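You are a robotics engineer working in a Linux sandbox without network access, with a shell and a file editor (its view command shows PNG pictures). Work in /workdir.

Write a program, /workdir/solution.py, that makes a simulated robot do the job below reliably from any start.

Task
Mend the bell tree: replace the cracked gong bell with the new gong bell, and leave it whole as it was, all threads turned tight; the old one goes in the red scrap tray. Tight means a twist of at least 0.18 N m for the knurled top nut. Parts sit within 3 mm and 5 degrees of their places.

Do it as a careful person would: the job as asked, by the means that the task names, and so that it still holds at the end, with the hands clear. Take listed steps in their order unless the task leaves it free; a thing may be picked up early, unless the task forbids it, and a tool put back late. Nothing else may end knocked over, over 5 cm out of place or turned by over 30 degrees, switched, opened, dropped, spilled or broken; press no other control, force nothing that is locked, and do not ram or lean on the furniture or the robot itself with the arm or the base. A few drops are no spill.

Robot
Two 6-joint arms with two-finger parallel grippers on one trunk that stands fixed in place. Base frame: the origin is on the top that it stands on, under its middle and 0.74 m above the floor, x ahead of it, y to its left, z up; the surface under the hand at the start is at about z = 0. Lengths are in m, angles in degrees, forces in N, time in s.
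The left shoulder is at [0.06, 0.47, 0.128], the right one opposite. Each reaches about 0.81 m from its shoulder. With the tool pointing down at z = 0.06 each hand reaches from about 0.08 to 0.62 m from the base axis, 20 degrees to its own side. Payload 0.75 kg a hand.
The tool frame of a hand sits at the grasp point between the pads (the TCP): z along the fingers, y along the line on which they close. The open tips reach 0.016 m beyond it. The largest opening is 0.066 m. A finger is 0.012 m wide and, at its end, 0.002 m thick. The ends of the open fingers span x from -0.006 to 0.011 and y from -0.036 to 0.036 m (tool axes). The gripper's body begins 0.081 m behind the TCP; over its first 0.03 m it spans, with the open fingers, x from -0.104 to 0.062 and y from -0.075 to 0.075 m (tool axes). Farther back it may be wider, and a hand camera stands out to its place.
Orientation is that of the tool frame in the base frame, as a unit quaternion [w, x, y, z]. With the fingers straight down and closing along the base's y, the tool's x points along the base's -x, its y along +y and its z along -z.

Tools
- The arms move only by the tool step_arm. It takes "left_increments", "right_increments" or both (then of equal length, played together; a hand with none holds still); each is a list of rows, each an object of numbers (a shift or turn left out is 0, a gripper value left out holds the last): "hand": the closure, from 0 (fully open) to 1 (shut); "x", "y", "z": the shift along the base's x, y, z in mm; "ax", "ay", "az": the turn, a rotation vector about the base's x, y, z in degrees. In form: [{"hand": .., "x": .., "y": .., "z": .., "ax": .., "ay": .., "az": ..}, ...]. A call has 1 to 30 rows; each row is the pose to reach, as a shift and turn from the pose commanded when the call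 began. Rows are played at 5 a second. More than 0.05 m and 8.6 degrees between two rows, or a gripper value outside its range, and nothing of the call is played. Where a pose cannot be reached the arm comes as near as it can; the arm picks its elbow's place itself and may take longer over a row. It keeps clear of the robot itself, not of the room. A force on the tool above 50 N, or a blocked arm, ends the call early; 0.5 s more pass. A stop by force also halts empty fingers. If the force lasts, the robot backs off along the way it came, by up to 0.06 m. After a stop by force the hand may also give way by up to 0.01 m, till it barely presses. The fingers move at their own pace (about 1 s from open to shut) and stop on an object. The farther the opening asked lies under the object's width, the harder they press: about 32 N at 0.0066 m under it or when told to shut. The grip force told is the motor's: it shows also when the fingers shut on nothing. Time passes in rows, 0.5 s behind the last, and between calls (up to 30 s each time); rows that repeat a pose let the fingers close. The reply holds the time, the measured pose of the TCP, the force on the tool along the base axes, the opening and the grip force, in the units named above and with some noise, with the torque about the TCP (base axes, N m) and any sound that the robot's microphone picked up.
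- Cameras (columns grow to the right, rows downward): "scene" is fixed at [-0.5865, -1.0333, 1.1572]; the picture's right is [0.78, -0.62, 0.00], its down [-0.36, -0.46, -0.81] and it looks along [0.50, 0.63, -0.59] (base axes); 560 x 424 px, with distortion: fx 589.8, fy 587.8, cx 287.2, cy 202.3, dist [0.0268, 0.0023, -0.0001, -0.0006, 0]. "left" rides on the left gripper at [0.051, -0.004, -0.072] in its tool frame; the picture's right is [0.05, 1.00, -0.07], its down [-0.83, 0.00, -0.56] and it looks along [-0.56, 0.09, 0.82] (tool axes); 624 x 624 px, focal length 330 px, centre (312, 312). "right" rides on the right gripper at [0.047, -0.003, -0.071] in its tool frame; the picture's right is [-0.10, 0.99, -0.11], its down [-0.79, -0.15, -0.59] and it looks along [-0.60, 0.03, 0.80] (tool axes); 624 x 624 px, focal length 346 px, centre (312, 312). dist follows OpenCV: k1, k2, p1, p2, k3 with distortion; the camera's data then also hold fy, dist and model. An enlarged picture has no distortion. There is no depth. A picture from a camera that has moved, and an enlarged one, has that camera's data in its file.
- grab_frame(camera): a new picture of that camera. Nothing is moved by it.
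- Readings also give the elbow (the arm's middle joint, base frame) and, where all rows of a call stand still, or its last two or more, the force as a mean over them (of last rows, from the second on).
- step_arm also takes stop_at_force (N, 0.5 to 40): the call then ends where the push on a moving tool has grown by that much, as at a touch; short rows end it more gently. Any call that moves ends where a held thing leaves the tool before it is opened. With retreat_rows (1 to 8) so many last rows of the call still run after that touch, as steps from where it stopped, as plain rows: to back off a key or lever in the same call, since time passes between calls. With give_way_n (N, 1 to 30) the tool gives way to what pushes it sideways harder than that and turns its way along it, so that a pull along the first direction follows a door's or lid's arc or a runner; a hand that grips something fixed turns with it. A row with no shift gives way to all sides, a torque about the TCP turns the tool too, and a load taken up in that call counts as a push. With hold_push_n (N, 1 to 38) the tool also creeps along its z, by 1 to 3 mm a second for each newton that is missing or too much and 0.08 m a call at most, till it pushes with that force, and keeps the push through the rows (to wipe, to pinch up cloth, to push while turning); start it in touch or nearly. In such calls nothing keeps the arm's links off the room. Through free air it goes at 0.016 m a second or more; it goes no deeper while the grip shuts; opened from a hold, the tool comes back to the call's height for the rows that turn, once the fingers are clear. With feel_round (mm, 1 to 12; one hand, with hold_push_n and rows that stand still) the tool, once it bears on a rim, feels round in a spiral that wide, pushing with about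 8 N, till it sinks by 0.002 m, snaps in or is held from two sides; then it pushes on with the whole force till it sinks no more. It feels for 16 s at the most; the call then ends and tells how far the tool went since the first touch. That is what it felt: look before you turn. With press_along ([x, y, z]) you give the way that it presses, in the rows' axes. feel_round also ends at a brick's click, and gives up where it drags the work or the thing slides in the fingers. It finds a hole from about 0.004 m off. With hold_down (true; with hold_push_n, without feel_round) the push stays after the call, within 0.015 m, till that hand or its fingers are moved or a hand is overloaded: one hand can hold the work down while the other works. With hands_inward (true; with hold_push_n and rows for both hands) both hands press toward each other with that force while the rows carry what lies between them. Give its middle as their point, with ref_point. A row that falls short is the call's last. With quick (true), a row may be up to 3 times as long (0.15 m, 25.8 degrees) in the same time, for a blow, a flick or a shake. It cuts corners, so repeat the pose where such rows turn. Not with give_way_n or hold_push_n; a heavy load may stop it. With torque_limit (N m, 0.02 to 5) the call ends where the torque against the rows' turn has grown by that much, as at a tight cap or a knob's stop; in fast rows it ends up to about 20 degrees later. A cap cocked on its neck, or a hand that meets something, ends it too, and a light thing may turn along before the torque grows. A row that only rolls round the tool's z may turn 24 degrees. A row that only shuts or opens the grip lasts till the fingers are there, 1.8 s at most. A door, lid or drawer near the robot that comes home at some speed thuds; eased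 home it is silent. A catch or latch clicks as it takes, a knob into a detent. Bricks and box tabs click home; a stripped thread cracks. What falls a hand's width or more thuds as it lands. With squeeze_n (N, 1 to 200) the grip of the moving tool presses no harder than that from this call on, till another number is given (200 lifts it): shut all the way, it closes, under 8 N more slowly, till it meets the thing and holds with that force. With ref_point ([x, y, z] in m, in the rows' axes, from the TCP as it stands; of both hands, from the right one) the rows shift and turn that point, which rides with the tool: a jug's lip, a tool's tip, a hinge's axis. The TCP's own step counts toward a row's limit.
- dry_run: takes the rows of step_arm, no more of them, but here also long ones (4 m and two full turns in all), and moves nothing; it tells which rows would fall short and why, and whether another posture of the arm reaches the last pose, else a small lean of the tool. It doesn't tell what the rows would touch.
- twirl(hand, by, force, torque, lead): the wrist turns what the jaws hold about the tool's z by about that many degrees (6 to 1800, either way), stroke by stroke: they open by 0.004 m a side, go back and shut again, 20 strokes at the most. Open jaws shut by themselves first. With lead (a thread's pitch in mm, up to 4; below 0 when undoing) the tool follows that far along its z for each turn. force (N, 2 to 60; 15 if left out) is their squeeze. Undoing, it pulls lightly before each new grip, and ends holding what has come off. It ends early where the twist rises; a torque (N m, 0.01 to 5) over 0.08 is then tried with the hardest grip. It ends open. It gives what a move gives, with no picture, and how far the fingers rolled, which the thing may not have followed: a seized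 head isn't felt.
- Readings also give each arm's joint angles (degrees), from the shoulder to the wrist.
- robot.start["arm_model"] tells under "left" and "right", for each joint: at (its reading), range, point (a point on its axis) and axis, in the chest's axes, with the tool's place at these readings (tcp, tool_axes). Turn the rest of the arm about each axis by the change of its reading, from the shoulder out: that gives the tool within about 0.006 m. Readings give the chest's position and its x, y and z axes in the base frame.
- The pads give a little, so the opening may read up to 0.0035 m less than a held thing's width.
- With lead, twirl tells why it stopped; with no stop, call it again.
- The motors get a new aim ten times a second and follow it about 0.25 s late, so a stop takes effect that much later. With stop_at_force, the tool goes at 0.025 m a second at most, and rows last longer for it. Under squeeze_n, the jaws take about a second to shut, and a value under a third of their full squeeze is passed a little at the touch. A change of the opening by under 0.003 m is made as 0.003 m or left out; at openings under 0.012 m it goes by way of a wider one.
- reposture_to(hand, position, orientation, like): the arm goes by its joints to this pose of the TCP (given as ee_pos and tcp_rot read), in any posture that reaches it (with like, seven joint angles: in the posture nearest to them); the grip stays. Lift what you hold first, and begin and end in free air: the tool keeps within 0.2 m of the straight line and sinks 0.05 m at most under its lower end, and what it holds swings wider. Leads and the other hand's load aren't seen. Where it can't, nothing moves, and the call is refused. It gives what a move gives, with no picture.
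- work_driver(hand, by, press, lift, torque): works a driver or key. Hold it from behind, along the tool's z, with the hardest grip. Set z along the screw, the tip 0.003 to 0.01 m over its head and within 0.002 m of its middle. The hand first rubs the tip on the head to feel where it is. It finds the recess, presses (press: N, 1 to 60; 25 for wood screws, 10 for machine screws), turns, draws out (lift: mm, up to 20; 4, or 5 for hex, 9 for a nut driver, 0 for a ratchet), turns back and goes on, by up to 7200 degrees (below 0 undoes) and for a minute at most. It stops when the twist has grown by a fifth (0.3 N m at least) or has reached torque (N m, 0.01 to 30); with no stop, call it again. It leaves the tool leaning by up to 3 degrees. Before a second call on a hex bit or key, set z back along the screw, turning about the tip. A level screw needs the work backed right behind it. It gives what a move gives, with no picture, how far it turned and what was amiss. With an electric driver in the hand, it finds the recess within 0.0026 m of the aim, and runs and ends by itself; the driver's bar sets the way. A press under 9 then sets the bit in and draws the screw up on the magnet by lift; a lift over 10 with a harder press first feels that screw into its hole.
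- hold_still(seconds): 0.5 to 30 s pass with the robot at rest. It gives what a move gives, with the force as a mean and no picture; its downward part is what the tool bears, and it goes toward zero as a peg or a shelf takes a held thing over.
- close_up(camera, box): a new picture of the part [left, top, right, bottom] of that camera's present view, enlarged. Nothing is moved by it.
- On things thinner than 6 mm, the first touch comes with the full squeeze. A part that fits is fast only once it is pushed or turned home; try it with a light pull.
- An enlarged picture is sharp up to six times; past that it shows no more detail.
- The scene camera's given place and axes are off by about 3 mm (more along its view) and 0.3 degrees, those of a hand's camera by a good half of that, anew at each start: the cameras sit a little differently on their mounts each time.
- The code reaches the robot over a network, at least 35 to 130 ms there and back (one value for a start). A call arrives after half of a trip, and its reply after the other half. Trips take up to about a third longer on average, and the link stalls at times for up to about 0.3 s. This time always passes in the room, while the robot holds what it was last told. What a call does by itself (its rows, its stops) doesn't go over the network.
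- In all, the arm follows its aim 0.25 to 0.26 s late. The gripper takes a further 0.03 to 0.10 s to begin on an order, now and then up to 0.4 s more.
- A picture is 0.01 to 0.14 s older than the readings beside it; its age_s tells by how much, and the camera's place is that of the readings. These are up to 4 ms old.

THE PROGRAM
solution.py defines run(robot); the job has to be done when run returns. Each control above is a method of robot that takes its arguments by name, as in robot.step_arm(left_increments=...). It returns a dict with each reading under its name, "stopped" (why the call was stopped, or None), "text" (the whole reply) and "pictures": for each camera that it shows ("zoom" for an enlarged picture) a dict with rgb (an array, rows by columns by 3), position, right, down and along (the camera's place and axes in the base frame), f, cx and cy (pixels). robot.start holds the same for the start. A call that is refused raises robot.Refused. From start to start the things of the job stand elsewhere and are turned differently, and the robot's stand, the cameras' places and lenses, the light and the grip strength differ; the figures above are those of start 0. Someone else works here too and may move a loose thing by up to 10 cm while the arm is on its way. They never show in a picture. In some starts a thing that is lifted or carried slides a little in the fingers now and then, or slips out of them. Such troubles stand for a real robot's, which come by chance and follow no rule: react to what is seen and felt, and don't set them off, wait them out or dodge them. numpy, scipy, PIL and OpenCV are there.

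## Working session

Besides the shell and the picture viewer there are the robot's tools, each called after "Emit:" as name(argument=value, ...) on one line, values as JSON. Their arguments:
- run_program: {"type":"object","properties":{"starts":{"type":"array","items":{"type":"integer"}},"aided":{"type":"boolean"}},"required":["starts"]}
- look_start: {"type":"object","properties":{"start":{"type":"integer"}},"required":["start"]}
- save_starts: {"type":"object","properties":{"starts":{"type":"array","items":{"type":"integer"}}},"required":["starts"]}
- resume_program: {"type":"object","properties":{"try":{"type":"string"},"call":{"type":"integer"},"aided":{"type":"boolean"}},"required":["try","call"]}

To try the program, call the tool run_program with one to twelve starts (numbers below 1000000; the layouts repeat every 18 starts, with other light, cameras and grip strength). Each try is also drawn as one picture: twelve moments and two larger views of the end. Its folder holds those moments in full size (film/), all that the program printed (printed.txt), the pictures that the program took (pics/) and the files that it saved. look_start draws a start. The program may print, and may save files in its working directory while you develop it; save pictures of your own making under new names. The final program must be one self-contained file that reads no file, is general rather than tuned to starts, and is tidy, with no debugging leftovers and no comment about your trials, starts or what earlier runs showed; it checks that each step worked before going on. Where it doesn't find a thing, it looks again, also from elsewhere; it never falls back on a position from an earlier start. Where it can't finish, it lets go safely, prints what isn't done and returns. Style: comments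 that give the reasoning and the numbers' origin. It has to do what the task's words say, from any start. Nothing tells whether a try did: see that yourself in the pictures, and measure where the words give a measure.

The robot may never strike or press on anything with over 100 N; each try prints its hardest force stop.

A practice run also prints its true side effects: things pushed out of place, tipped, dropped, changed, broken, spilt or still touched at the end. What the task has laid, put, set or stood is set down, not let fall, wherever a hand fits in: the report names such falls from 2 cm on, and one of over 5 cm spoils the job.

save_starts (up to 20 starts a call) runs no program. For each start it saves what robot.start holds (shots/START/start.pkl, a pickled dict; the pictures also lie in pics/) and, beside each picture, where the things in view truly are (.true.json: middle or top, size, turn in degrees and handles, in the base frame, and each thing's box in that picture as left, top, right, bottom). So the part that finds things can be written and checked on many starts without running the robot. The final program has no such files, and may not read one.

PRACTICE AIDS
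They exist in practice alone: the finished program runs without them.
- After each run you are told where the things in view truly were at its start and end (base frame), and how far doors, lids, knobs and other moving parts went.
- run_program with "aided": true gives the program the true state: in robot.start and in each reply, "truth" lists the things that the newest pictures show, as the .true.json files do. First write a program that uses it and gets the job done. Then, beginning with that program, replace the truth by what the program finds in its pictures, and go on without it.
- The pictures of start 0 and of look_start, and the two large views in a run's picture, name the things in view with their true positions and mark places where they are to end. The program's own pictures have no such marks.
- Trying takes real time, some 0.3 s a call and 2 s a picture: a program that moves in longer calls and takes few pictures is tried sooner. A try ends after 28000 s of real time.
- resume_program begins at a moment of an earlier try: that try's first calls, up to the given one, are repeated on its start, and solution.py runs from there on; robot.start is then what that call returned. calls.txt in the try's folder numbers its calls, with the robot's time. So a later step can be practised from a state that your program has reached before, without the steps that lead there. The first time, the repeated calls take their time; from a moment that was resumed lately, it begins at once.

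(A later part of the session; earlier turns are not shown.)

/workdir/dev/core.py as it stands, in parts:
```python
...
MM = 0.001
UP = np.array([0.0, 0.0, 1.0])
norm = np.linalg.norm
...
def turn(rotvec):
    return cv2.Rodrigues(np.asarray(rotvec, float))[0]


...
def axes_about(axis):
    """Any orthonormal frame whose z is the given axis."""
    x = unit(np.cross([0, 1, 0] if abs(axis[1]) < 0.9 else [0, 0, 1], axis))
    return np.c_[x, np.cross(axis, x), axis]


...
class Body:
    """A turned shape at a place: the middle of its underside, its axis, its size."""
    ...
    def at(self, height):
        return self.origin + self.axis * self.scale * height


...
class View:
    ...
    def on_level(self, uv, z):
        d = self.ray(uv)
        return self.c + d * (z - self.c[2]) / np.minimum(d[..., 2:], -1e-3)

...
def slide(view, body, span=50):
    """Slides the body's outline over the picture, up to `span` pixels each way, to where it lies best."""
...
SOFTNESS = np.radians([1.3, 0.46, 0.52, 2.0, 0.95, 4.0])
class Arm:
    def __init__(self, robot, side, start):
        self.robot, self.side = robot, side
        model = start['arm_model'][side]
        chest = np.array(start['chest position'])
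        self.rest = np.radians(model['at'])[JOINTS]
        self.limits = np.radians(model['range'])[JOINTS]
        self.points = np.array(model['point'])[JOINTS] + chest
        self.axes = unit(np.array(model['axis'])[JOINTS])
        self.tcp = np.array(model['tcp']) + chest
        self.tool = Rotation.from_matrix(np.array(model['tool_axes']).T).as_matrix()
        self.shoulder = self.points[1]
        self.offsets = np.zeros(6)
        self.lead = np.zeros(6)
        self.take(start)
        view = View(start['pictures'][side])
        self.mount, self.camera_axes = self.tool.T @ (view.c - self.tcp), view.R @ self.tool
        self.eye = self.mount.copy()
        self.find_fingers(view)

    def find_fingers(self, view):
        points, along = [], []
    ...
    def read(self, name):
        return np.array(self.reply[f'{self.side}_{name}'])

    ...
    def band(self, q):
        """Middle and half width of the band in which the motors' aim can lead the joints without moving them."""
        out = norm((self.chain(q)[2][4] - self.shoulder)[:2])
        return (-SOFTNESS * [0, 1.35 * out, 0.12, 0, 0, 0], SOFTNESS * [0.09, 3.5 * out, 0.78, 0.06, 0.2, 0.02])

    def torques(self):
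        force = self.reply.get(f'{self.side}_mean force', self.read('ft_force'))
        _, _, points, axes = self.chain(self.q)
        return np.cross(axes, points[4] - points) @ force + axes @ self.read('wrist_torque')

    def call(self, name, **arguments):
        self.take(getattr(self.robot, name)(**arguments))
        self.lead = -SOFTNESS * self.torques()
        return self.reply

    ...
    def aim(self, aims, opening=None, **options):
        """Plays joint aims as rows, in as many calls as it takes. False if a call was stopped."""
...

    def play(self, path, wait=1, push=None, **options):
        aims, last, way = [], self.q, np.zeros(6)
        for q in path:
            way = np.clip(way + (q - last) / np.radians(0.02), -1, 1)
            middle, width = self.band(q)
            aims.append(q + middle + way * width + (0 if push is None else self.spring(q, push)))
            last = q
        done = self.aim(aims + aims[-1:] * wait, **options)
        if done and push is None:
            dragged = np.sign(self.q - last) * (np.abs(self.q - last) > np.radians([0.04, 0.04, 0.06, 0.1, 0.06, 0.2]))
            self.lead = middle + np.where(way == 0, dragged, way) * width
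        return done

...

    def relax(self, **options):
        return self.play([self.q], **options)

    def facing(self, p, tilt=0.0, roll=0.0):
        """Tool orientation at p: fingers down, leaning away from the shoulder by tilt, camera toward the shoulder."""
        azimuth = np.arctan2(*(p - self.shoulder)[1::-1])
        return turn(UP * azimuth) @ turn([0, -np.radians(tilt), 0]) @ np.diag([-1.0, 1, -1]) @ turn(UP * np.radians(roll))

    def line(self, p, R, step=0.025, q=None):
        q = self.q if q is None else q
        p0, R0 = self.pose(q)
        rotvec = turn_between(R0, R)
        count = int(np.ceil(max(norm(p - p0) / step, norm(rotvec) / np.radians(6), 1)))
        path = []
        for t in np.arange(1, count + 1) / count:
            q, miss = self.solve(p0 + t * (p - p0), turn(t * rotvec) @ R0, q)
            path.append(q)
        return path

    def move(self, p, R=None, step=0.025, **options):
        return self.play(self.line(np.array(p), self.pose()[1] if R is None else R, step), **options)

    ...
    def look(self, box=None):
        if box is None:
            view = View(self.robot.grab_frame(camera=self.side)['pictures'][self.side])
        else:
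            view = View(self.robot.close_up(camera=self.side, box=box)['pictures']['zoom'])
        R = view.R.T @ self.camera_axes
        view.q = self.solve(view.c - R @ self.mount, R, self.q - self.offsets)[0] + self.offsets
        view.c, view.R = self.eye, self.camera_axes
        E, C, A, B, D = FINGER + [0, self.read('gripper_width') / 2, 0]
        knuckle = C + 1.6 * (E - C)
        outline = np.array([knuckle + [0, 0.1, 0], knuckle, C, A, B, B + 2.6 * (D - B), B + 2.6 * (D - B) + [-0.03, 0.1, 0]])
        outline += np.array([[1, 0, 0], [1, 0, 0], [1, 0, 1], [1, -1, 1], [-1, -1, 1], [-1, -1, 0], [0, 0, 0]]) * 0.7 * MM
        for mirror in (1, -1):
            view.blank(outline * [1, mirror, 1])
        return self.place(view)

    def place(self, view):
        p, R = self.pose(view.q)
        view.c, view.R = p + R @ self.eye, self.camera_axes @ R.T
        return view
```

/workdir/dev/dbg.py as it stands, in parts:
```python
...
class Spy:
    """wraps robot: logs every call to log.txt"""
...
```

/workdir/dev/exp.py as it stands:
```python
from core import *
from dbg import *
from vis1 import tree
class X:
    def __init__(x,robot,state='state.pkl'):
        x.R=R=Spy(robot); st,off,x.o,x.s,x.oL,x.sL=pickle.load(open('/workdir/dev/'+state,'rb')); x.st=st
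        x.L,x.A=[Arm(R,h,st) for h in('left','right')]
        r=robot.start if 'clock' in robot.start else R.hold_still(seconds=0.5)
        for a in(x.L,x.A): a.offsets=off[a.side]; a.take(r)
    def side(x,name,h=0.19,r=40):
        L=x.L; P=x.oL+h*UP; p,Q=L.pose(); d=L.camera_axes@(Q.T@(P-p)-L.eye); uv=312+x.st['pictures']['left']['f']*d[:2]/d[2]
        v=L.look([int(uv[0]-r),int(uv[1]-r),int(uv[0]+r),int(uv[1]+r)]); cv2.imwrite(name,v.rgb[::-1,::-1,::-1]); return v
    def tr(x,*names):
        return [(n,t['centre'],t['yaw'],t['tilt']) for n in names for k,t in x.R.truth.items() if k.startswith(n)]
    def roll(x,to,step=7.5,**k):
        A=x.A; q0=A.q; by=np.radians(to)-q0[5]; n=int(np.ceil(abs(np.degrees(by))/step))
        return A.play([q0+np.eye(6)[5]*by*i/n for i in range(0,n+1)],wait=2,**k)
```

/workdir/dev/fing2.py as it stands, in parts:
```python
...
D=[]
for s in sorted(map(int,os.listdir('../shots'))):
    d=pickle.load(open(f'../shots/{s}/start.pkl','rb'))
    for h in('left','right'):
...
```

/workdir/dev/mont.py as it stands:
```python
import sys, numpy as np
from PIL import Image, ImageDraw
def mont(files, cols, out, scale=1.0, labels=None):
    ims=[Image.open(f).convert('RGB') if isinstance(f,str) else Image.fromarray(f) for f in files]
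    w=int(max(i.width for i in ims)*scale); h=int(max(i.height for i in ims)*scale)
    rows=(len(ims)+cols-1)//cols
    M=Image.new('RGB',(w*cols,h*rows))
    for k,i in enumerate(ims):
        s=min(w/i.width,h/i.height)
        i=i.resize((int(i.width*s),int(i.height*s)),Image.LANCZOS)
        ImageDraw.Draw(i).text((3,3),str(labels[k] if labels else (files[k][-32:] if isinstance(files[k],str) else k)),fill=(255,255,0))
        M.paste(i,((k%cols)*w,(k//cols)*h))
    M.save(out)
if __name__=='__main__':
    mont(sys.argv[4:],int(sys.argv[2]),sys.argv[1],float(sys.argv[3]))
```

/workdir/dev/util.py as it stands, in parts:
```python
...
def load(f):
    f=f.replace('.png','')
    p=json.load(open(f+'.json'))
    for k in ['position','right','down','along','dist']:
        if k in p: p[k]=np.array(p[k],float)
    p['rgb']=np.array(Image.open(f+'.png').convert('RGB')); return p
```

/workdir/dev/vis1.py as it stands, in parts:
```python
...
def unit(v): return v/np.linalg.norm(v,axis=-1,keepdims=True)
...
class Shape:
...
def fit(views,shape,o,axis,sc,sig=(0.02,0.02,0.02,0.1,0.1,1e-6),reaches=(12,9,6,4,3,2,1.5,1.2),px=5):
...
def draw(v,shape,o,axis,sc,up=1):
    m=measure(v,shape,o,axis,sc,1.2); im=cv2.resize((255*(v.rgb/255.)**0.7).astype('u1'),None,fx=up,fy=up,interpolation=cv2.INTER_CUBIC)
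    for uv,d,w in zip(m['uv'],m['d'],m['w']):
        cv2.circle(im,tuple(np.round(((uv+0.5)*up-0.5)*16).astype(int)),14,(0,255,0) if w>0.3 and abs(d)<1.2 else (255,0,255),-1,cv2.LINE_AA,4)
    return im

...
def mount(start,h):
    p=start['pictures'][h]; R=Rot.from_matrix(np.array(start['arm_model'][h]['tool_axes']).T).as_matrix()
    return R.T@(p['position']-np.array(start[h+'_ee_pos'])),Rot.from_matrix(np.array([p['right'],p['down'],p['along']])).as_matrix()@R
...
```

```bash
cd /workdir/dev; python3 - <<'E'
import pickle,os
print([(s,[round(pickle.load(open(f'../shots/{s}/start.pkl','rb'))[h+'_ee_pos'][1],2) for h in('left','right')]) for s in sorted(map(int,os.listdir('../shots')),key=lambda s:(s%18,s))])
s=open('core.py').read()
s=s.replace("""        self.lead = -SOFTNESS * self.torques()
""","""        middle, width = self.band(self.q)
        lead = -SOFTNESS * self.torques() - middle
        self.lead = middle + lead / 3 + np.clip(lead, -width, width) * 2 / 3
""")
a=s.index("    def play(self"); b=s.index("    def relax(")
s=s[:a]+'''    def play(self, path, wait=2, free=True, **options):
        aims, last, way = [], self.q, np.zeros(6)
        for q in path:
            way = np.clip(way + (q - last) / np.radians(0.02), -1, 1)
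            middle, width = self.band(q)
            aims.append(q + middle + way * width)
            last = q
        done = self.aim(aims + aims[-1:] * wait, **options)
        if done and free:
            dragged = np.sign(self.q - last) * (np.abs(self.q - last) > np.radians([0.04, 0.04, 0.06, 0.1, 0.06, 0.2]))
            self.lead = middle + np.where(way == 0, dragged, way) * width
        return done

'''+s[b:]
s=s.replace("""    def line(self""","""    def tilt_for(self, *points, stretch=0.575):
        \"\"\"Least lean of the tool (degrees) that keeps the wrist within `stretch` of the shoulder at all these points.\"\"\"
        length = norm(self.tcp - self.points[4])
        for tilt in range(60):
            if all(norm(p - length * self.facing(p, tilt)[:, 2] - self.shoulder) <= stretch for p in points):
                break
        return tilt

    def beside(self, p, back=0.0, side=0.0, up=0.0):
        \"\"\"A point given as seen from the shoulder: short of p, to its left, above it.\"\"\"
        out = unit((p - self.shoulder) * [1, 1, 0])
        return p - back * out + side * np.cross(UP, out) + up * UP

    def line(self""")
s=s.replace("""        self.mount, self.camera_axes = self.tool.T @ (view.c - self.tcp), view.R @ self.tool
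        self.eye = self.mount.copy()""","""        self.mount, self.mount_axes = self.tool.T @ (view.c - self.tcp), view.R @ self.tool
        self.eye, self.camera_axes = self.mount, self.mount_axes
        self.sightings = []""")
s=s.replace("        self.find_fingers(view)\n","        self.find_fingers(view)\n        self.finger_eye = self.eye\n")
s=s.replace("R = view.R.T @ self.camera_axes","R = view.R.T @ self.mount_axes")
s+='''
    def correct(self, x):
        Q = turn(x[6:9])
        self.offsets = x[:6].copy()
        self.eye = PAD + Q @ (self.finger_eye - PAD) + x[9:12]
        self.camera_axes = self.mount_axes @ Q.T


PAD = np.array([3.5, 0, 11.5]) * MM
ERRORS = np.r_[np.radians([1.5, 0.4, 0.4, 3, 3, 2, 0.15, 0.15, 0.15]), [0.3 * MM] * 3]


def calibrate(arms, tree):
    def misfit(x):
        rows = [[(x[3] - 1) / 0.04]]
        for arm, errors in zip(arms, x[4:].reshape(-1, 12)):
            arm.correct(errors * ERRORS)
            rows.append(errors)
        for arm in arms:
            for view, middle, axis in arm.sightings:
                arm.place(view)
                off = view.R @ (x[:3] + x[3] * 0.12 * UP - view.c) - x[3] * middle
                rows += [off @ axes_about(unit(middle)) / [0.3 * MM, 0.3 * MM, 0.7 * MM], (axis @ view.R)[:2] / 0.003]
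        return np.concatenate(rows)

    x = np.concatenate([tree.origin, [tree.scale]] + [np.r_[arm.offsets, np.zeros(6)] / ERRORS for arm in arms])
    x = least_squares(misfit, x, x_scale='jac').x
    x = least_squares(misfit, x, loss='soft_l1', f_scale=2, x_scale='jac').x
    tree.origin, tree.scale = x[:3], x[3]
    return misfit(x)[len(x) - 3:].reshape(-1, 5)


def tints(view):
    """Hue (degrees), saturation and brightness, with the camera's colour cast taken out."""
    rgb = cv2.GaussianBlur(view.lin, (0, 0), 1.2) + 1
    pixels = rgb[view.free > 0][::7]
    grey = pixels[(np.ptp(pixels, axis=1) < 0.3 * pixels.max(1)) & (pixels.max(1) > 50)]
    white = np.median(grey if len(grey) > 100 else pixels, axis=0)
    return cv2.cvtColor((rgb / white).astype('f4'), cv2.COLOR_RGB2HSV).transpose(2, 0, 1)


def disc(radius):
    return cv2.getStructuringElement(cv2.MORPH_ELLIPSE, (2 * int(radius) + 1,) * 2)


def brass_patches(view, radius):
    hue, saturation, value = tints(view)
    brass = ((hue > 28) & (hue < 70) & (saturation > 0.35) & (value > 0.15)).astype('u1') * view.free
    brass = cv2.morphologyEx(cv2.morphologyEx(brass, cv2.MORPH_CLOSE, disc(radius / 2 + 1)), cv2.MORPH_OPEN, disc(radius))
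    _, _, stats, centres = cv2.connectedComponentsWithStats(brass)
    return [centres[i + 1] for i in np.argsort(-stats[1:, 4])]
'''
open('core.py','w').write(s)
E
cat > job.py <<'E'
from core import *
from vis1 import tree as tree_parts
import dbg
LOG=print
SURVEY = [(0.12, 0, 0.29, 5, 0), (0.03, 0.03, 0.28, 0, 50), (0.03, -0.03, 0.28, 0, -50), (0.02, 0, 0.265, 0, 0),
          (0.10, 0.07, 0.25, 15, 0), (0.17, 0.0, 0.17, 20, 0), (0.16, -0.02, 0.22, 35, 0), (0.08, -0.08, 0.25, 5, 0)]


class Job:
    def __init__(self, robot):
        self.robot = robot
        self.arms = [Arm(robot, side, robot.start) for side in ('right', 'left')]
        self.views = []

    def go_home(self, arm):
        p = arm.pose()[0]
        if p[2] < 0.26:
            p[2] = 0.27
            arm.move(p, arm.facing(p, arm.tilt_for(p)), wait=0)
        home = arm.shoulder * [1, 0.94, 0] + [0.2, 0, 0.3]
        arm.move(home, arm.facing(home), wait=0)

    def view_from(self, arm, p, tilt=0, roll=0):
        arm.move(p, arm.facing(p, max(tilt, arm.tilt_for(p)), roll))
        view = arm.look()
        self.views.append((arm, view))
        return view

    def spot_tree(self, view, shape, scale=1.0):
        found = []
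        for uv in brass_patches(view, 8)[:4]:
            for height in (0.08, 0.11, 0.14):
                guess = Body(shape, view.on_level(uv, height) - 0.11 * UP, UP, scale)
                found.append(fit([view], slide(view, guess), shift=0.05, pivot=0.11))
        return max(found, key=lambda body: body.match, default=None)

    def survey(self):
        for arm in self.arms:
            self.go_home(arm)
        shape = Shape(tree_parts())
        self.tree = None
        for arm in self.arms:
            p = arm.shoulder * [1, 1, 0] + 0.3 * UP + 0.27 * unit(([0.28, 0, 0] - arm.shoulder) * [1, 1, 0])
            view = self.view_from(arm, p, 15)
            seen = self.spot_tree(view, shape)
            dbg.draw(view, seen, f'spot{arm.side}.jpg')
            tree = Body(shape, seen.origin)
            for pose in [None] + SURVEY:
                if pose:
                    view = self.view_from(arm, arm.beside(tree.origin * [1, 1, 0], *pose[:3]), *pose[3:])
                    seen = fit([view], slide(view, tree), pivot=0.12)
                arm.sightings.append((view, view.R @ (seen.at(0.12) - view.c) / seen.scale, view.R @ seen.axis))
                r = calibrate([arm], tree)
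                LOG('cal', round(seen.match, 2), tree.origin * 1000, round(tree.scale, 4), np.degrees(arm.offsets))
            LOG(np.abs(r).max(1))
            for x, y in ((0.14, 0.2), (0.33, 0.3)):
                self.view_from(arm, np.array([x, y * np.sign(arm.shoulder[1]), 0.33]))
            self.go_home(arm)
        r = calibrate(self.arms, tree)
        self.tree = tree
        LOG('both', tree.origin * 1000, round(tree.scale, 4), np.abs(r).max(1), r.std(0))
        for arm, view in self.views:
            arm.place(view)
E
cat > e13.py <<'E'
import sys; sys.path.insert(0,'/workdir/dev')
import job, dbg, pickle
def run(robot):
    R=dbg.Spy(robot); job.LOG=R.log; j=job.Job(R)
    try: j.survey()
    finally:
        j.robot=None
        for a in j.arms: a.robot=None
        for a,v in j.views: v.lin=None
        pickle.dump(j,open('job.pkl','wb'))
E
cp e13.py ../solution.py
```

```text
[(0, [0.47, -0.21]), (18, [0.09, -0.19]), (36, [0.47, -0.2]), (5004, [0.08, -0.2]), (1, [0.47, -0.19]), (5005, [0.47, -0.28]), (2, [0.17, -0.08]), (20, [0.18, -0.47]), (38, [0.2, -0.47]), (56, [0.13, -0.09]), (3, [0.29, -0.47]), (21, [0.29, -0.47]), (39, [0.4, -0.47]), (57, [0.29, -0.47]), (4, [0.47, -0.17]), (5, [0.07, -0.14]), (6, [0.09, -0.12]), (7, [0.47, -0.2]), (8, [0.13, -0.47]), (99998, [0.18, -0.09]), (9, [0.09, -0.2]), (10, [0.47, -0.17]), (1000, [0.47, -0.18]), (11, [0.13, -0.1]), (29, [0.13, -0.09]), (47, [0.12, -0.09]), (1001, [0.1, -0.12]), (12, [0.13, -0.1]), (1002, [0.08, -0.1]), (13, [0.47, -0.13]), (1003, [0.47, -0.22]), (14, [0.12, -0.13]), (15, [0.47, -0.23]), (16, [0.12, -0.11]), (77776, [0.11, -0.09]), (17, [0.12, -0.1])]
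```

Emit:
run_program(starts=[0,1,2,3,8,11], aided=true)

```text
start 0: the program ran to its end; ended at 73 s after 48 calls; force stops 0; side effects: none; picture: runs/019_start0/film.png
truly, at the start (base frame, m): bell tree foot middle [0.26, -0.071, 0.094], turned -91.0 degrees; largest gong bell middle [0.26, -0.071, 0.054], turned -91.0 degrees; large gong bell middle [0.26, -0.071, 0.081], turned -91.0 degrees; new gong bell middle [0.273, -0.287, 0.023], turned -91.0 degrees; small gong bell middle [0.26, -0.071, 0.134], turned -91.0 degrees; smallest gong bell middle [0.26, -0.071, 0.161], turned -91.0 degrees; knurled top nut middle [0.26, -0.071, 0.197], turned -91.0 degrees; cracked gong bell middle [0.26, -0.071, 0.107], turned -91.0 degrees; red scrap tray top [0.247, 0.12, 0.006], turned -108.0 degrees; spares tray middle [0.239, -0.302, 0.008], turned -98.0 degrees; leaflet middle [0.581, -0.012, 0.132], turned -94.0 degrees
truly, at the end (base frame, m): bell tree foot middle [0.26, -0.071, 0.094], turned -91.0 degrees; largest gong bell middle [0.26, -0.071, 0.054], turned -91.0 degrees; large gong bell middle [0.26, -0.071, 0.081], turned -91.0 degrees; new gong bell middle [0.273, -0.287, 0.023], turned -91.0 degrees; small gong bell middle [0.26, -0.071, 0.134], turned -91.0 degrees; smallest gong bell middle [0.26, -0.071, 0.161], turned -91.0 degrees; knurled top nut middle [0.26, -0.071, 0.197], turned -91.0 degrees; cracked gong bell middle [0.26, -0.071, 0.107], turned -91.0 degrees; red scrap tray top [0.247, 0.12, 0.006], turned -108.0 degrees; spares tray middle [0.239, -0.302, 0.008], turned -98.0 degrees; yellow t-shirt middle [0.41, -0.626, 0.036], its own corners (two of the hem, then the upper outer ends) [[0.413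, -0.547, 0.005], [0.415, -0.62, 0.005], [0.308, -0.667, 0.005], [0.492, -0.578, 0.005]], the middle of its top edge [0.38, -0.708, 0.009], 21% lying open; clothes basket middle [0.401, -0.623, 0.042], turned 175.0 degrees; red scrap tray middle [0.247, 0.12, 0.008], turned -108.0 degrees

start 1: the program crashed; ended at 82 s after 14 calls; force stops 0; side effects: none; picture: runs/019_start1/film.png
truly, at the start (base frame, m): bell tree foot middle [0.294, -0.103, 0.088], turned -100.0 degrees; largest gong bell middle [0.294, -0.103, 0.048], turned -100.0 degrees; large gong bell middle [0.294, -0.103, 0.075], turned -100.0 degrees; new gong bell middle [0.272, -0.318, 0.016], turned -100.0 degrees; small gong bell middle [0.294, -0.103, 0.129], turned -100.0 degrees; smallest gong bell middle [0.294, -0.103, 0.156], turned -100.0 degrees; knurled top nut middle [0.294, -0.103, 0.192], turned -100.0 degrees; cracked gong bell middle [0.294, -0.103, 0.102], turned -100.0 degrees; red scrap tray top [0.246, 0.115, -0.001], turned -89.0 degrees; spares tray middle [0.257, -0.314, 0.001], turned -101.0 degrees; leaflet middle [0.583, -0.148, 0.126], turned -87.0 degrees; red scrap tray middle [0.246, 0.115, 0.001], turned -89.0 degrees
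truly, at the end (base frame, m): bell tree foot middle [0.294, -0.103, 0.088], turned -100.0 degrees; largest gong bell middle [0.294, -0.103, 0.048], turned -100.0 degrees; new gong bell middle [0.272, -0.318, 0.016], turned -100.0 degrees; small gong bell middle [0.294, -0.103, 0.129], turned -100.0 degrees; smallest gong bell middle [0.294, -0.103, 0.156], turned -100.0 degrees; knurled top nut middle [0.294, -0.103, 0.192], turned -100.0 degrees; red scrap tray top [0.246, 0.115, -0.001], turned -89.0 degrees; red scrap tray middle [0.246, 0.115, 0.001], turned -89.0 degrees
Traceback (most recent call last):
  File "solution.py", line 5, in run
    try: j.survey()
         ~~~~~~~~^^
  File "/workdir/dev/job.py", line 50, in survey
    view = self.view_from(arm, arm.beside(tree.origin * [1, 1, 0], *pose[:3]), *pose[3:])
  File "/workdir/dev/job.py", line 24, in view_from
    arm.move(p, arm.facing(p, max(tilt, arm.tilt_for(p)), roll))
    ~~~~~~~~^^^^^^^^^^^^^^^^^^^^^^^^^^^^^^^^^^^^^^^^^^^^^^^^^^^^
  File "/workdir/dev/core.py", line 352, in move
    return self.play(self.line(np.array(p), self.pose()[1] if R is None else R, step), **options)
           ~~~~~~~~~^^^^^^^^^^^^^^^^^^^^^^^^^^^^^^^^^^^^^^^^^^^^^^^^^^^^^^^^^^^^^^^^^^^^^^^^^^^^^
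  File "/workdir/dev/core.py", line 313, in play
    done = self.aim(aims + aims[-1:] * wait, **options)
  File "/workdir/dev/core.py", line 302, in aim
    if self.rows(rows, **options)['stopped']:
       ~~~~~~~~~^^^^^^^^^^^^^^^^^
  File "/workdir/dev/core.py", line 288, in rows
    return self.call('step_arm', **{f'{self.side}_increments': rows}, **options)
           ~~~~~~~~~^^^^^^^^^^^^^^^^^^^^^^^^^^^^^^^^^^^^^^^^^^^^^^^^^^^^^^^^^^^^
  File "/workdir/dev/core.py", line 281, in call
    self.take(getattr(self.robot, name)(**arguments))
              ~~~~~~~~~~~~~~~~~~~~~~~~~^^^^^^^^^^^^^
  File "/workdir/dev/dbg.py", line 11, in call
    o=getattr(s.r,name)(**k); s.n+=1; s.note(o)
Refused: row 22 steps farther than a row can; nothing moved

start 2: the program ran to its end; ended at 76 s after 48 calls; force stops 0; side effects: none; picture: runs/019_start2/film.png
truly, at the start (base frame, m): bell tree foot middle [0.274, 0.007, 0.086], turned -89.0 degrees; largest gong bell middle [0.274, 0.007, 0.045], turned -89.0 degrees; large gong bell middle [0.274, 0.007, 0.073], turned -89.0 degrees; new gong bell middle [0.291, -0.208, 0.013], turned -89.0 degrees; small gong bell middle [0.274, 0.007, 0.128], turned -89.0 degrees; smallest gong bell middle [0.274, 0.007, 0.155], turned -89.0 degrees; knurled top nut middle [0.274, 0.007, 0.192], turned -89.0 degrees; cracked gong bell middle [0.274, 0.007, 0.1], turned -89.0 degrees; red scrap tray top [0.258, 0.199, -0.004], turned -107.0 degrees; red scrap tray middle [0.258, 0.199, -0.002], turned -107.0 degrees; spares tray middle [0.275, -0.215, -0.002], turned -103.0 degrees; leaflet middle [0.571, -0.09, 0.123], turned -74.0 degrees
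truly, at the end (base frame, m): bell tree foot middle [0.274, 0.007, 0.086], turned -89.0 degrees; largest gong bell middle [0.274, 0.007, 0.045], turned -89.0 degrees; large gong bell middle [0.274, 0.007, 0.073], turned -89.0 degrees; new gong bell middle [0.291, -0.208, 0.013], turned -89.0 degrees; small gong bell middle [0.274, 0.007, 0.128], turned -89.0 degrees; smallest gong bell middle [0.274, 0.007, 0.155], turned -89.0 degrees; knurled top nut middle [0.274, 0.007, 0.192], turned -89.0 degrees; cracked gong bell middle [0.274, 0.007, 0.1], turned -89.0 degrees; red scrap tray top [0.258, 0.199, -0.004], turned -107.0 degrees; yellow t-shirt middle [0.529, -0.49, 0.026], its own corners (two of the hem, then the upper outer ends) [[0.516, -0.412, -0.005], [0.532, -0.483, -0.005], [0.436, -0.549, -0.005], [0.6, -0.427, -0.005]], the middle of its top edge [0.515, -0.576, -0.001], 21% lying open; spares tray middle [0.275, -0.215, -0.002], turned -103.0 degrees; clothes basket middle [0.519, -0.488, 0.028], turned -174.0 degrees; red scrap tray middle [0.258, 0.199, -0.002], turned -107.0 degrees

start 3: the program ran to its end; ended at 73 s after 48 calls; force stops 0; side effects: none; picture: runs/019_start3/film.png
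truly, at the start (base frame, m): bell tree foot middle [0.322, 0.093, 0.092], turned -108.0 degrees; largest gong bell middle [0.322, 0.093, 0.05], turned -108.0 degrees; large gong bell middle [0.322, 0.093, 0.078], turned -108.0 degrees; new gong bell middle [0.271, -0.116, 0.017], turned -108.0 degrees; small gong bell middle [0.322, 0.093, 0.134], turned -108.0 degrees; smallest gong bell middle [0.322, 0.093, 0.162], turned -108.0 degrees; knurled top nut middle [0.322, 0.093, 0.199], turned -108.0 degrees; cracked gong bell middle [0.322, 0.093, 0.106], turned -108.0 degrees; red scrap tray top [0.288, 0.315, 0.0], turned -94.0 degrees; red scrap tray middle [0.288, 0.315, 0.002], turned -94.0 degrees; yellow t-shirt middle [0.512, -0.469, 0.029], its own corners (two of the hem, then the upper outer ends) [[0.506, -0.39, -0.001], [0.515, -0.462, -0.001], [0.415, -0.521, -0.002], [0.588, -0.413, -0.002]], the middle of its top edge [0.491, -0.553, 0.002], 20% lying open; clothes basket middle [0.503, -0.467, 0.031], turned -179.0 degrees
truly, at the end (base frame, m): bell tree foot middle [0.322, 0.093, 0.092], turned -108.0 degrees; largest gong bell middle [0.322, 0.093, 0.05], turned -108.0 degrees; large gong bell middle [0.322, 0.093, 0.078], turned -108.0 degrees; new gong bell middle [0.271, -0.116, 0.017], turned -108.0 degrees; small gong bell middle [0.322, 0.093, 0.134], turned -108.0 degrees; smallest gong bell middle [0.322, 0.093, 0.162], turned -108.0 degrees; knurled top nut middle [0.322, 0.093, 0.199], turned -108.0 degrees; cracked gong bell middle [0.322, 0.093, 0.106], turned -108.0 degrees; red scrap tray top [0.288, 0.315, 0.0], turned -94.0 degrees; red scrap tray middle [0.288, 0.315, 0.002], turned -94.0 degrees; yellow t-shirt middle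 [0.512, -0.469, 0.029], its own corners (two of the hem, then the upper outer ends) [[0.506, -0.39, -0.001], [0.515, -0.462, -0.001], [0.415, -0.521, -0.002], [0.588, -0.413, -0.002]], the middle of its top edge [0.491, -0.553, 0.002], 20% lying open; clothes basket middle [0.503, -0.467, 0.031], turned -179.0 degrees; spares tray middle [0.29, -0.138, 0.002], turned -95.0 degrees

start 8: the program ran to its end; ended at 76 s after 48 calls; force stops 0; side effects: none; picture: runs/019_start8/film.png
truly, at the start (base frame, m): bell tree foot middle [0.224, -0.003, 0.098], turned -108.0 degrees; largest gong bell middle [0.224, -0.003, 0.056], turned -108.0 degrees; large gong bell middle [0.224, -0.003, 0.084], turned -108.0 degrees; new gong bell middle [0.17, -0.212, 0.023], turned -108.0 degrees; small gong bell middle [0.224, -0.003, 0.14], turned -108.0 degrees; smallest gong bell middle [0.224, -0.003, 0.168], turned -108.0 degrees; knurled top nut middle [0.224, -0.003, 0.206], turned -108.0 degrees; cracked gong bell middle [0.224, -0.003, 0.112], turned -108.0 degrees; red scrap tray top [0.291, 0.212, 0.005], turned -107.0 degrees; yellow t-shirt middle [0.314, -0.541, 0.034], its own corners (two of the hem, then the upper outer ends) [[0.33, -0.462, 0.005], [0.316, -0.534, 0.005], [0.206, -0.564, 0.004], [0.403, -0.506, 0.004]], the middle of its top edge [0.269, -0.617, 0.009], 21% lying open; clothes basket middle [0.306, -0.535, 0.04], turned 166.0 degrees; red scrap tray middle [0.291, 0.212, 0.007], turned -107.0 degrees; leaflet middle [0.542, -0.014, 0.132], turned -106.0 degrees; spares tray middle [0.179, -0.251, 0.007], turned -150.0 degrees
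truly, at the end (base frame, m): bell tree foot middle [0.224, -0.003, 0.098], turned -108.0 degrees; largest gong bell middle [0.224, -0.003, 0.056], turned -108.0 degrees; large gong bell middle [0.224, -0.003, 0.084], turned -108.0 degrees; new gong bell middle [0.17, -0.212, 0.023], turned -108.0 degrees; small gong bell middle [0.224, -0.003, 0.14], turned -108.0 degrees; smallest gong bell middle [0.224, -0.003, 0.168], turned -108.0 degrees; knurled top nut middle [0.224, -0.003, 0.206], turned -108.0 degrees; cracked gong bell middle [0.224, -0.003, 0.112], turned -108.0 degrees; red scrap tray top [0.291, 0.212, 0.005], turned -107.0 degrees; yellow t-shirt middle [0.314, -0.541, 0.034], its own corners (two of the hem, then the upper outer ends) [[0.33, -0.462, 0.005], [0.316, -0.534, 0.005], [0.206, -0.564, 0.004], [0.403, -0.506, 0.004]], the middle of its top edge [0.269, -0.617, 0.009], 21% lying open; clothes basket middle [0.306, -0.535, 0.04], turned 166.0 degrees; spares tray middle [0.179, -0.251, 0.007], turned -150.0 degrees; red scrap tray middle [0.291, 0.212, 0.007], turned -107.0 degrees

start 11: the program ran to its end; ended at 76 s after 48 calls; force stops 0; side effects: none; picture: runs/019_start11/film.png
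truly, at the start (base frame, m): bell tree foot middle [0.289, -0.009, 0.09], turned -99.0 degrees; largest gong bell middle [0.289, -0.009, 0.051], turned -99.0 degrees; large gong bell middle [0.289, -0.009, 0.077], turned -99.0 degrees; new gong bell middle [0.271, -0.223, 0.02], turned -99.0 degrees; small gong bell middle [0.289, -0.009, 0.13], turned -99.0 degrees; smallest gong bell middle [0.289, -0.009, 0.157], turned -99.0 degrees; knurled top nut middle [0.289, -0.009, 0.192], turned -99.0 degrees; cracked gong bell middle [0.289, -0.009, 0.104], turned -99.0 degrees; red scrap tray top [0.226, 0.178, 0.004], turned -87.0 degrees; red scrap tray middle [0.226, 0.178, 0.006], turned -87.0 degrees; spares tray middle [0.307, -0.238, 0.006], turned -87.0 degrees; leaflet middle [0.542, -0.067, 0.13], turned -73.0 degrees
truly, at the end (base frame, m): bell tree foot middle [0.289, -0.009, 0.09], turned -99.0 degrees; largest gong bell middle [0.289, -0.009, 0.051], turned -99.0 degrees; large gong bell middle [0.289, -0.009, 0.077], turned -99.0 degrees; new gong bell middle [0.271, -0.223, 0.02], turned -99.0 degrees; small gong bell middle [0.289, -0.009, 0.13], turned -99.0 degrees; smallest gong bell middle [0.289, -0.009, 0.157], turned -99.0 degrees; knurled top nut middle [0.289, -0.009, 0.192], turned -99.0 degrees; cracked gong bell middle [0.289, -0.009, 0.104], turned -99.0 degrees; red scrap tray top [0.226, 0.178, 0.004], turned -87.0 degrees; spares tray middle [0.307, -0.238, 0.006], turned -87.0 degrees; yellow t-shirt middle [0.53, -0.538, 0.033], its own corners (two of the hem, then the upper outer ends) [[0.514, -0.461, 0.003], [0.532, -0.531, 0.003], [0.439, -0.601, 0.002], [0.598, -0.473, 0.002]], the middle of its top edge [0.519, -0.625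, 0.006], 21% lying open; clothes basket middle [0.52, -0.537, 0.036], turned -172.0 degrees; red scrap tray middle [0.226, 0.178, 0.006], turned -87.0 degrees
```

```bash
cd /workdir/runs; for d in 019_*; do echo $d; grep -v '^#' $d/log.txt | awk '/^cal/{printf "%s ",$2; l=$0; next}{print "\n" l; l=""; print}' | grep -v '^$'; done; python3 ../dev/mont.py /tmp/m.png 4 0.6 019_*/spot*.jpg
```

```text
019_start0
0.42 0.43 0.39 0.41 0.4 0.52 0.5 0.49 0.48 
cal 0.48 [258.65 -70.73  -1.79] 0.988 [-0.01 -0.09  0.06  0.15  0.16 -0.86]
[1.48 0.88 1.72 0.73 0.61 1.74 1.39 0.9  0.91]
0.35 0.46 0.52 0.51 0.53 0.52 0.55 0.55 0.5 
cal 0.5 [263.56 -69.81  -8.87] 0.9936 [ 1.16  0.72  0.66 -4.22 -1.38 -1.24]
[20.55  1.27  1.54  0.65  0.83  1.63  1.34  1.74  0.95]
both [258.66 -70.13  -4.55] 0.9902 [ 1.63  0.88  1.58  0.88  0.52  2.22  1.51  0.89  0.87 20.84  1.51  1.41  0.7   0.81  1.52  1.09  1.36  1.21] [0.7  2.21 0.72 1.48 4.72]
019_start1
0.54 
019_start11
0.47 0.52 0.49 0.5 0.52 0.62 0.62 0.62 0.55 
cal 0.55 [285.41  -3.66  -3.3 ] 0.9768 [ 0.    0.08 -0.08  2.59 -0.74 -2.08]
[0.75 0.8  0.46 0.89 0.56 0.39 1.01 0.51 0.61]
0.55 0.56 0.56 0.57 0.58 0.61 0.67 0.66 0.62 
cal 0.62 [275.76  -9.26  -4.74] 0.9753 [ 0.    0.26  0.4   0.16  3.62 -2.2 ]
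[2.22 1.05 1.34 0.64 0.61 1.35 1.13 2.26 1.62]
both [286.47  -4.06  -3.96] 0.976 [1.03 0.79 0.5  0.99 0.44 0.27 0.99 0.4  0.71 2.21 1.19 1.14 0.62 0.76 1.2  1.13 2.29 1.74] [0.94 0.68 0.68 0.37 0.59]
019_start2
0.47 0.51 0.49 0.51 0.52 0.58 0.59 0.59 0.56 
cal 0.56 [257.55  14.37 -12.18] 1.0123 [-0.01 -0.17  0.13  3.56  1.72 -1.49]
[1.67 1.08 1.04 0.86 0.44 0.68 1.11 2.22 0.63]
0.41 0.43 0.43 0.45 0.43 0.49 0.54 0.54 0.47 
cal 0.47 [269.25   9.1  -12.23] 1.0101 [ 0.02  0.21  0.08 -1.2   1.83 -1.26]
[1.98 1.76 0.99 0.52 0.7  0.87 0.58 0.58 1.43]
both [269.53   9.25 -12.16] 1.0111 [1.74 1.08 1.13 0.92 0.46 0.92 1.08 2.25 0.73 1.91 1.83 0.85 0.48 0.7  0.88 0.51 0.77 1.45] [0.77 0.4  0.53 0.61 0.83]
019_start3
0.46 0.5 0.57 0.59 0.59 0.56 0.59 0.58 0.59 
cal 0.59 [339.6   82.89  -8.11] 1.0327 [ 0.01  0.59 -0.   -4.42 -1.49 -1.72]
[2.12 1.27 0.29 1.4  1.18 1.02 1.59 0.86 0.98]
0.47 0.47 0.45 0.43 0.42 0.52 0.55 0.56 0.48 
cal 0.48 [319.76  89.79  -8.01] 1.0316 [ 0.    0.07  0.1   1.23 -0.29  1.13]
[1.54 1.32 0.8  0.92 0.56 0.57 0.49 0.73 0.83]
both [322.13  91.36  -8.14] 1.0322 [2.2  1.27 0.28 1.34 1.14 1.01 1.56 0.83 1.05 1.72 1.33 0.75 0.86 0.53 0.6  0.47 0.81 0.71] [0.62 0.49 0.69 0.47 0.86]
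019_start8
0.43 0.46 0.43 0.45 0.43 0.54 0.5 0.53 0.52 
cal 0.52 [229.57  -4.69  -2.62] 1.0391 [-0.   -0.21  0.58 -0.96 -1.78 -1.71]
[0.43 0.76 0.45 0.48 0.57 0.28 0.22 1.08 0.49]
0.43 0.48 0.47 0.47 0.49 0.56 0.55 0.56 0.51 
cal 0.51 [231.98  -2.    -1.95] 1.0358 [ 0.   -0.23  0.47 -0.82 -2.44 -2.76]
[0.83 1.2  0.98 1.04 0.7  0.76 0.7  0.78 1.38]
both [227.17  -3.9   -2.37] 1.0376 [0.38 0.98 0.52 0.57 0.45 0.45 0.45 0.91 0.6  1.23 1.25 1.01 0.93 0.67 0.77 0.45 0.92 1.39] [0.41 0.5  0.6  0.43 0.43]
```

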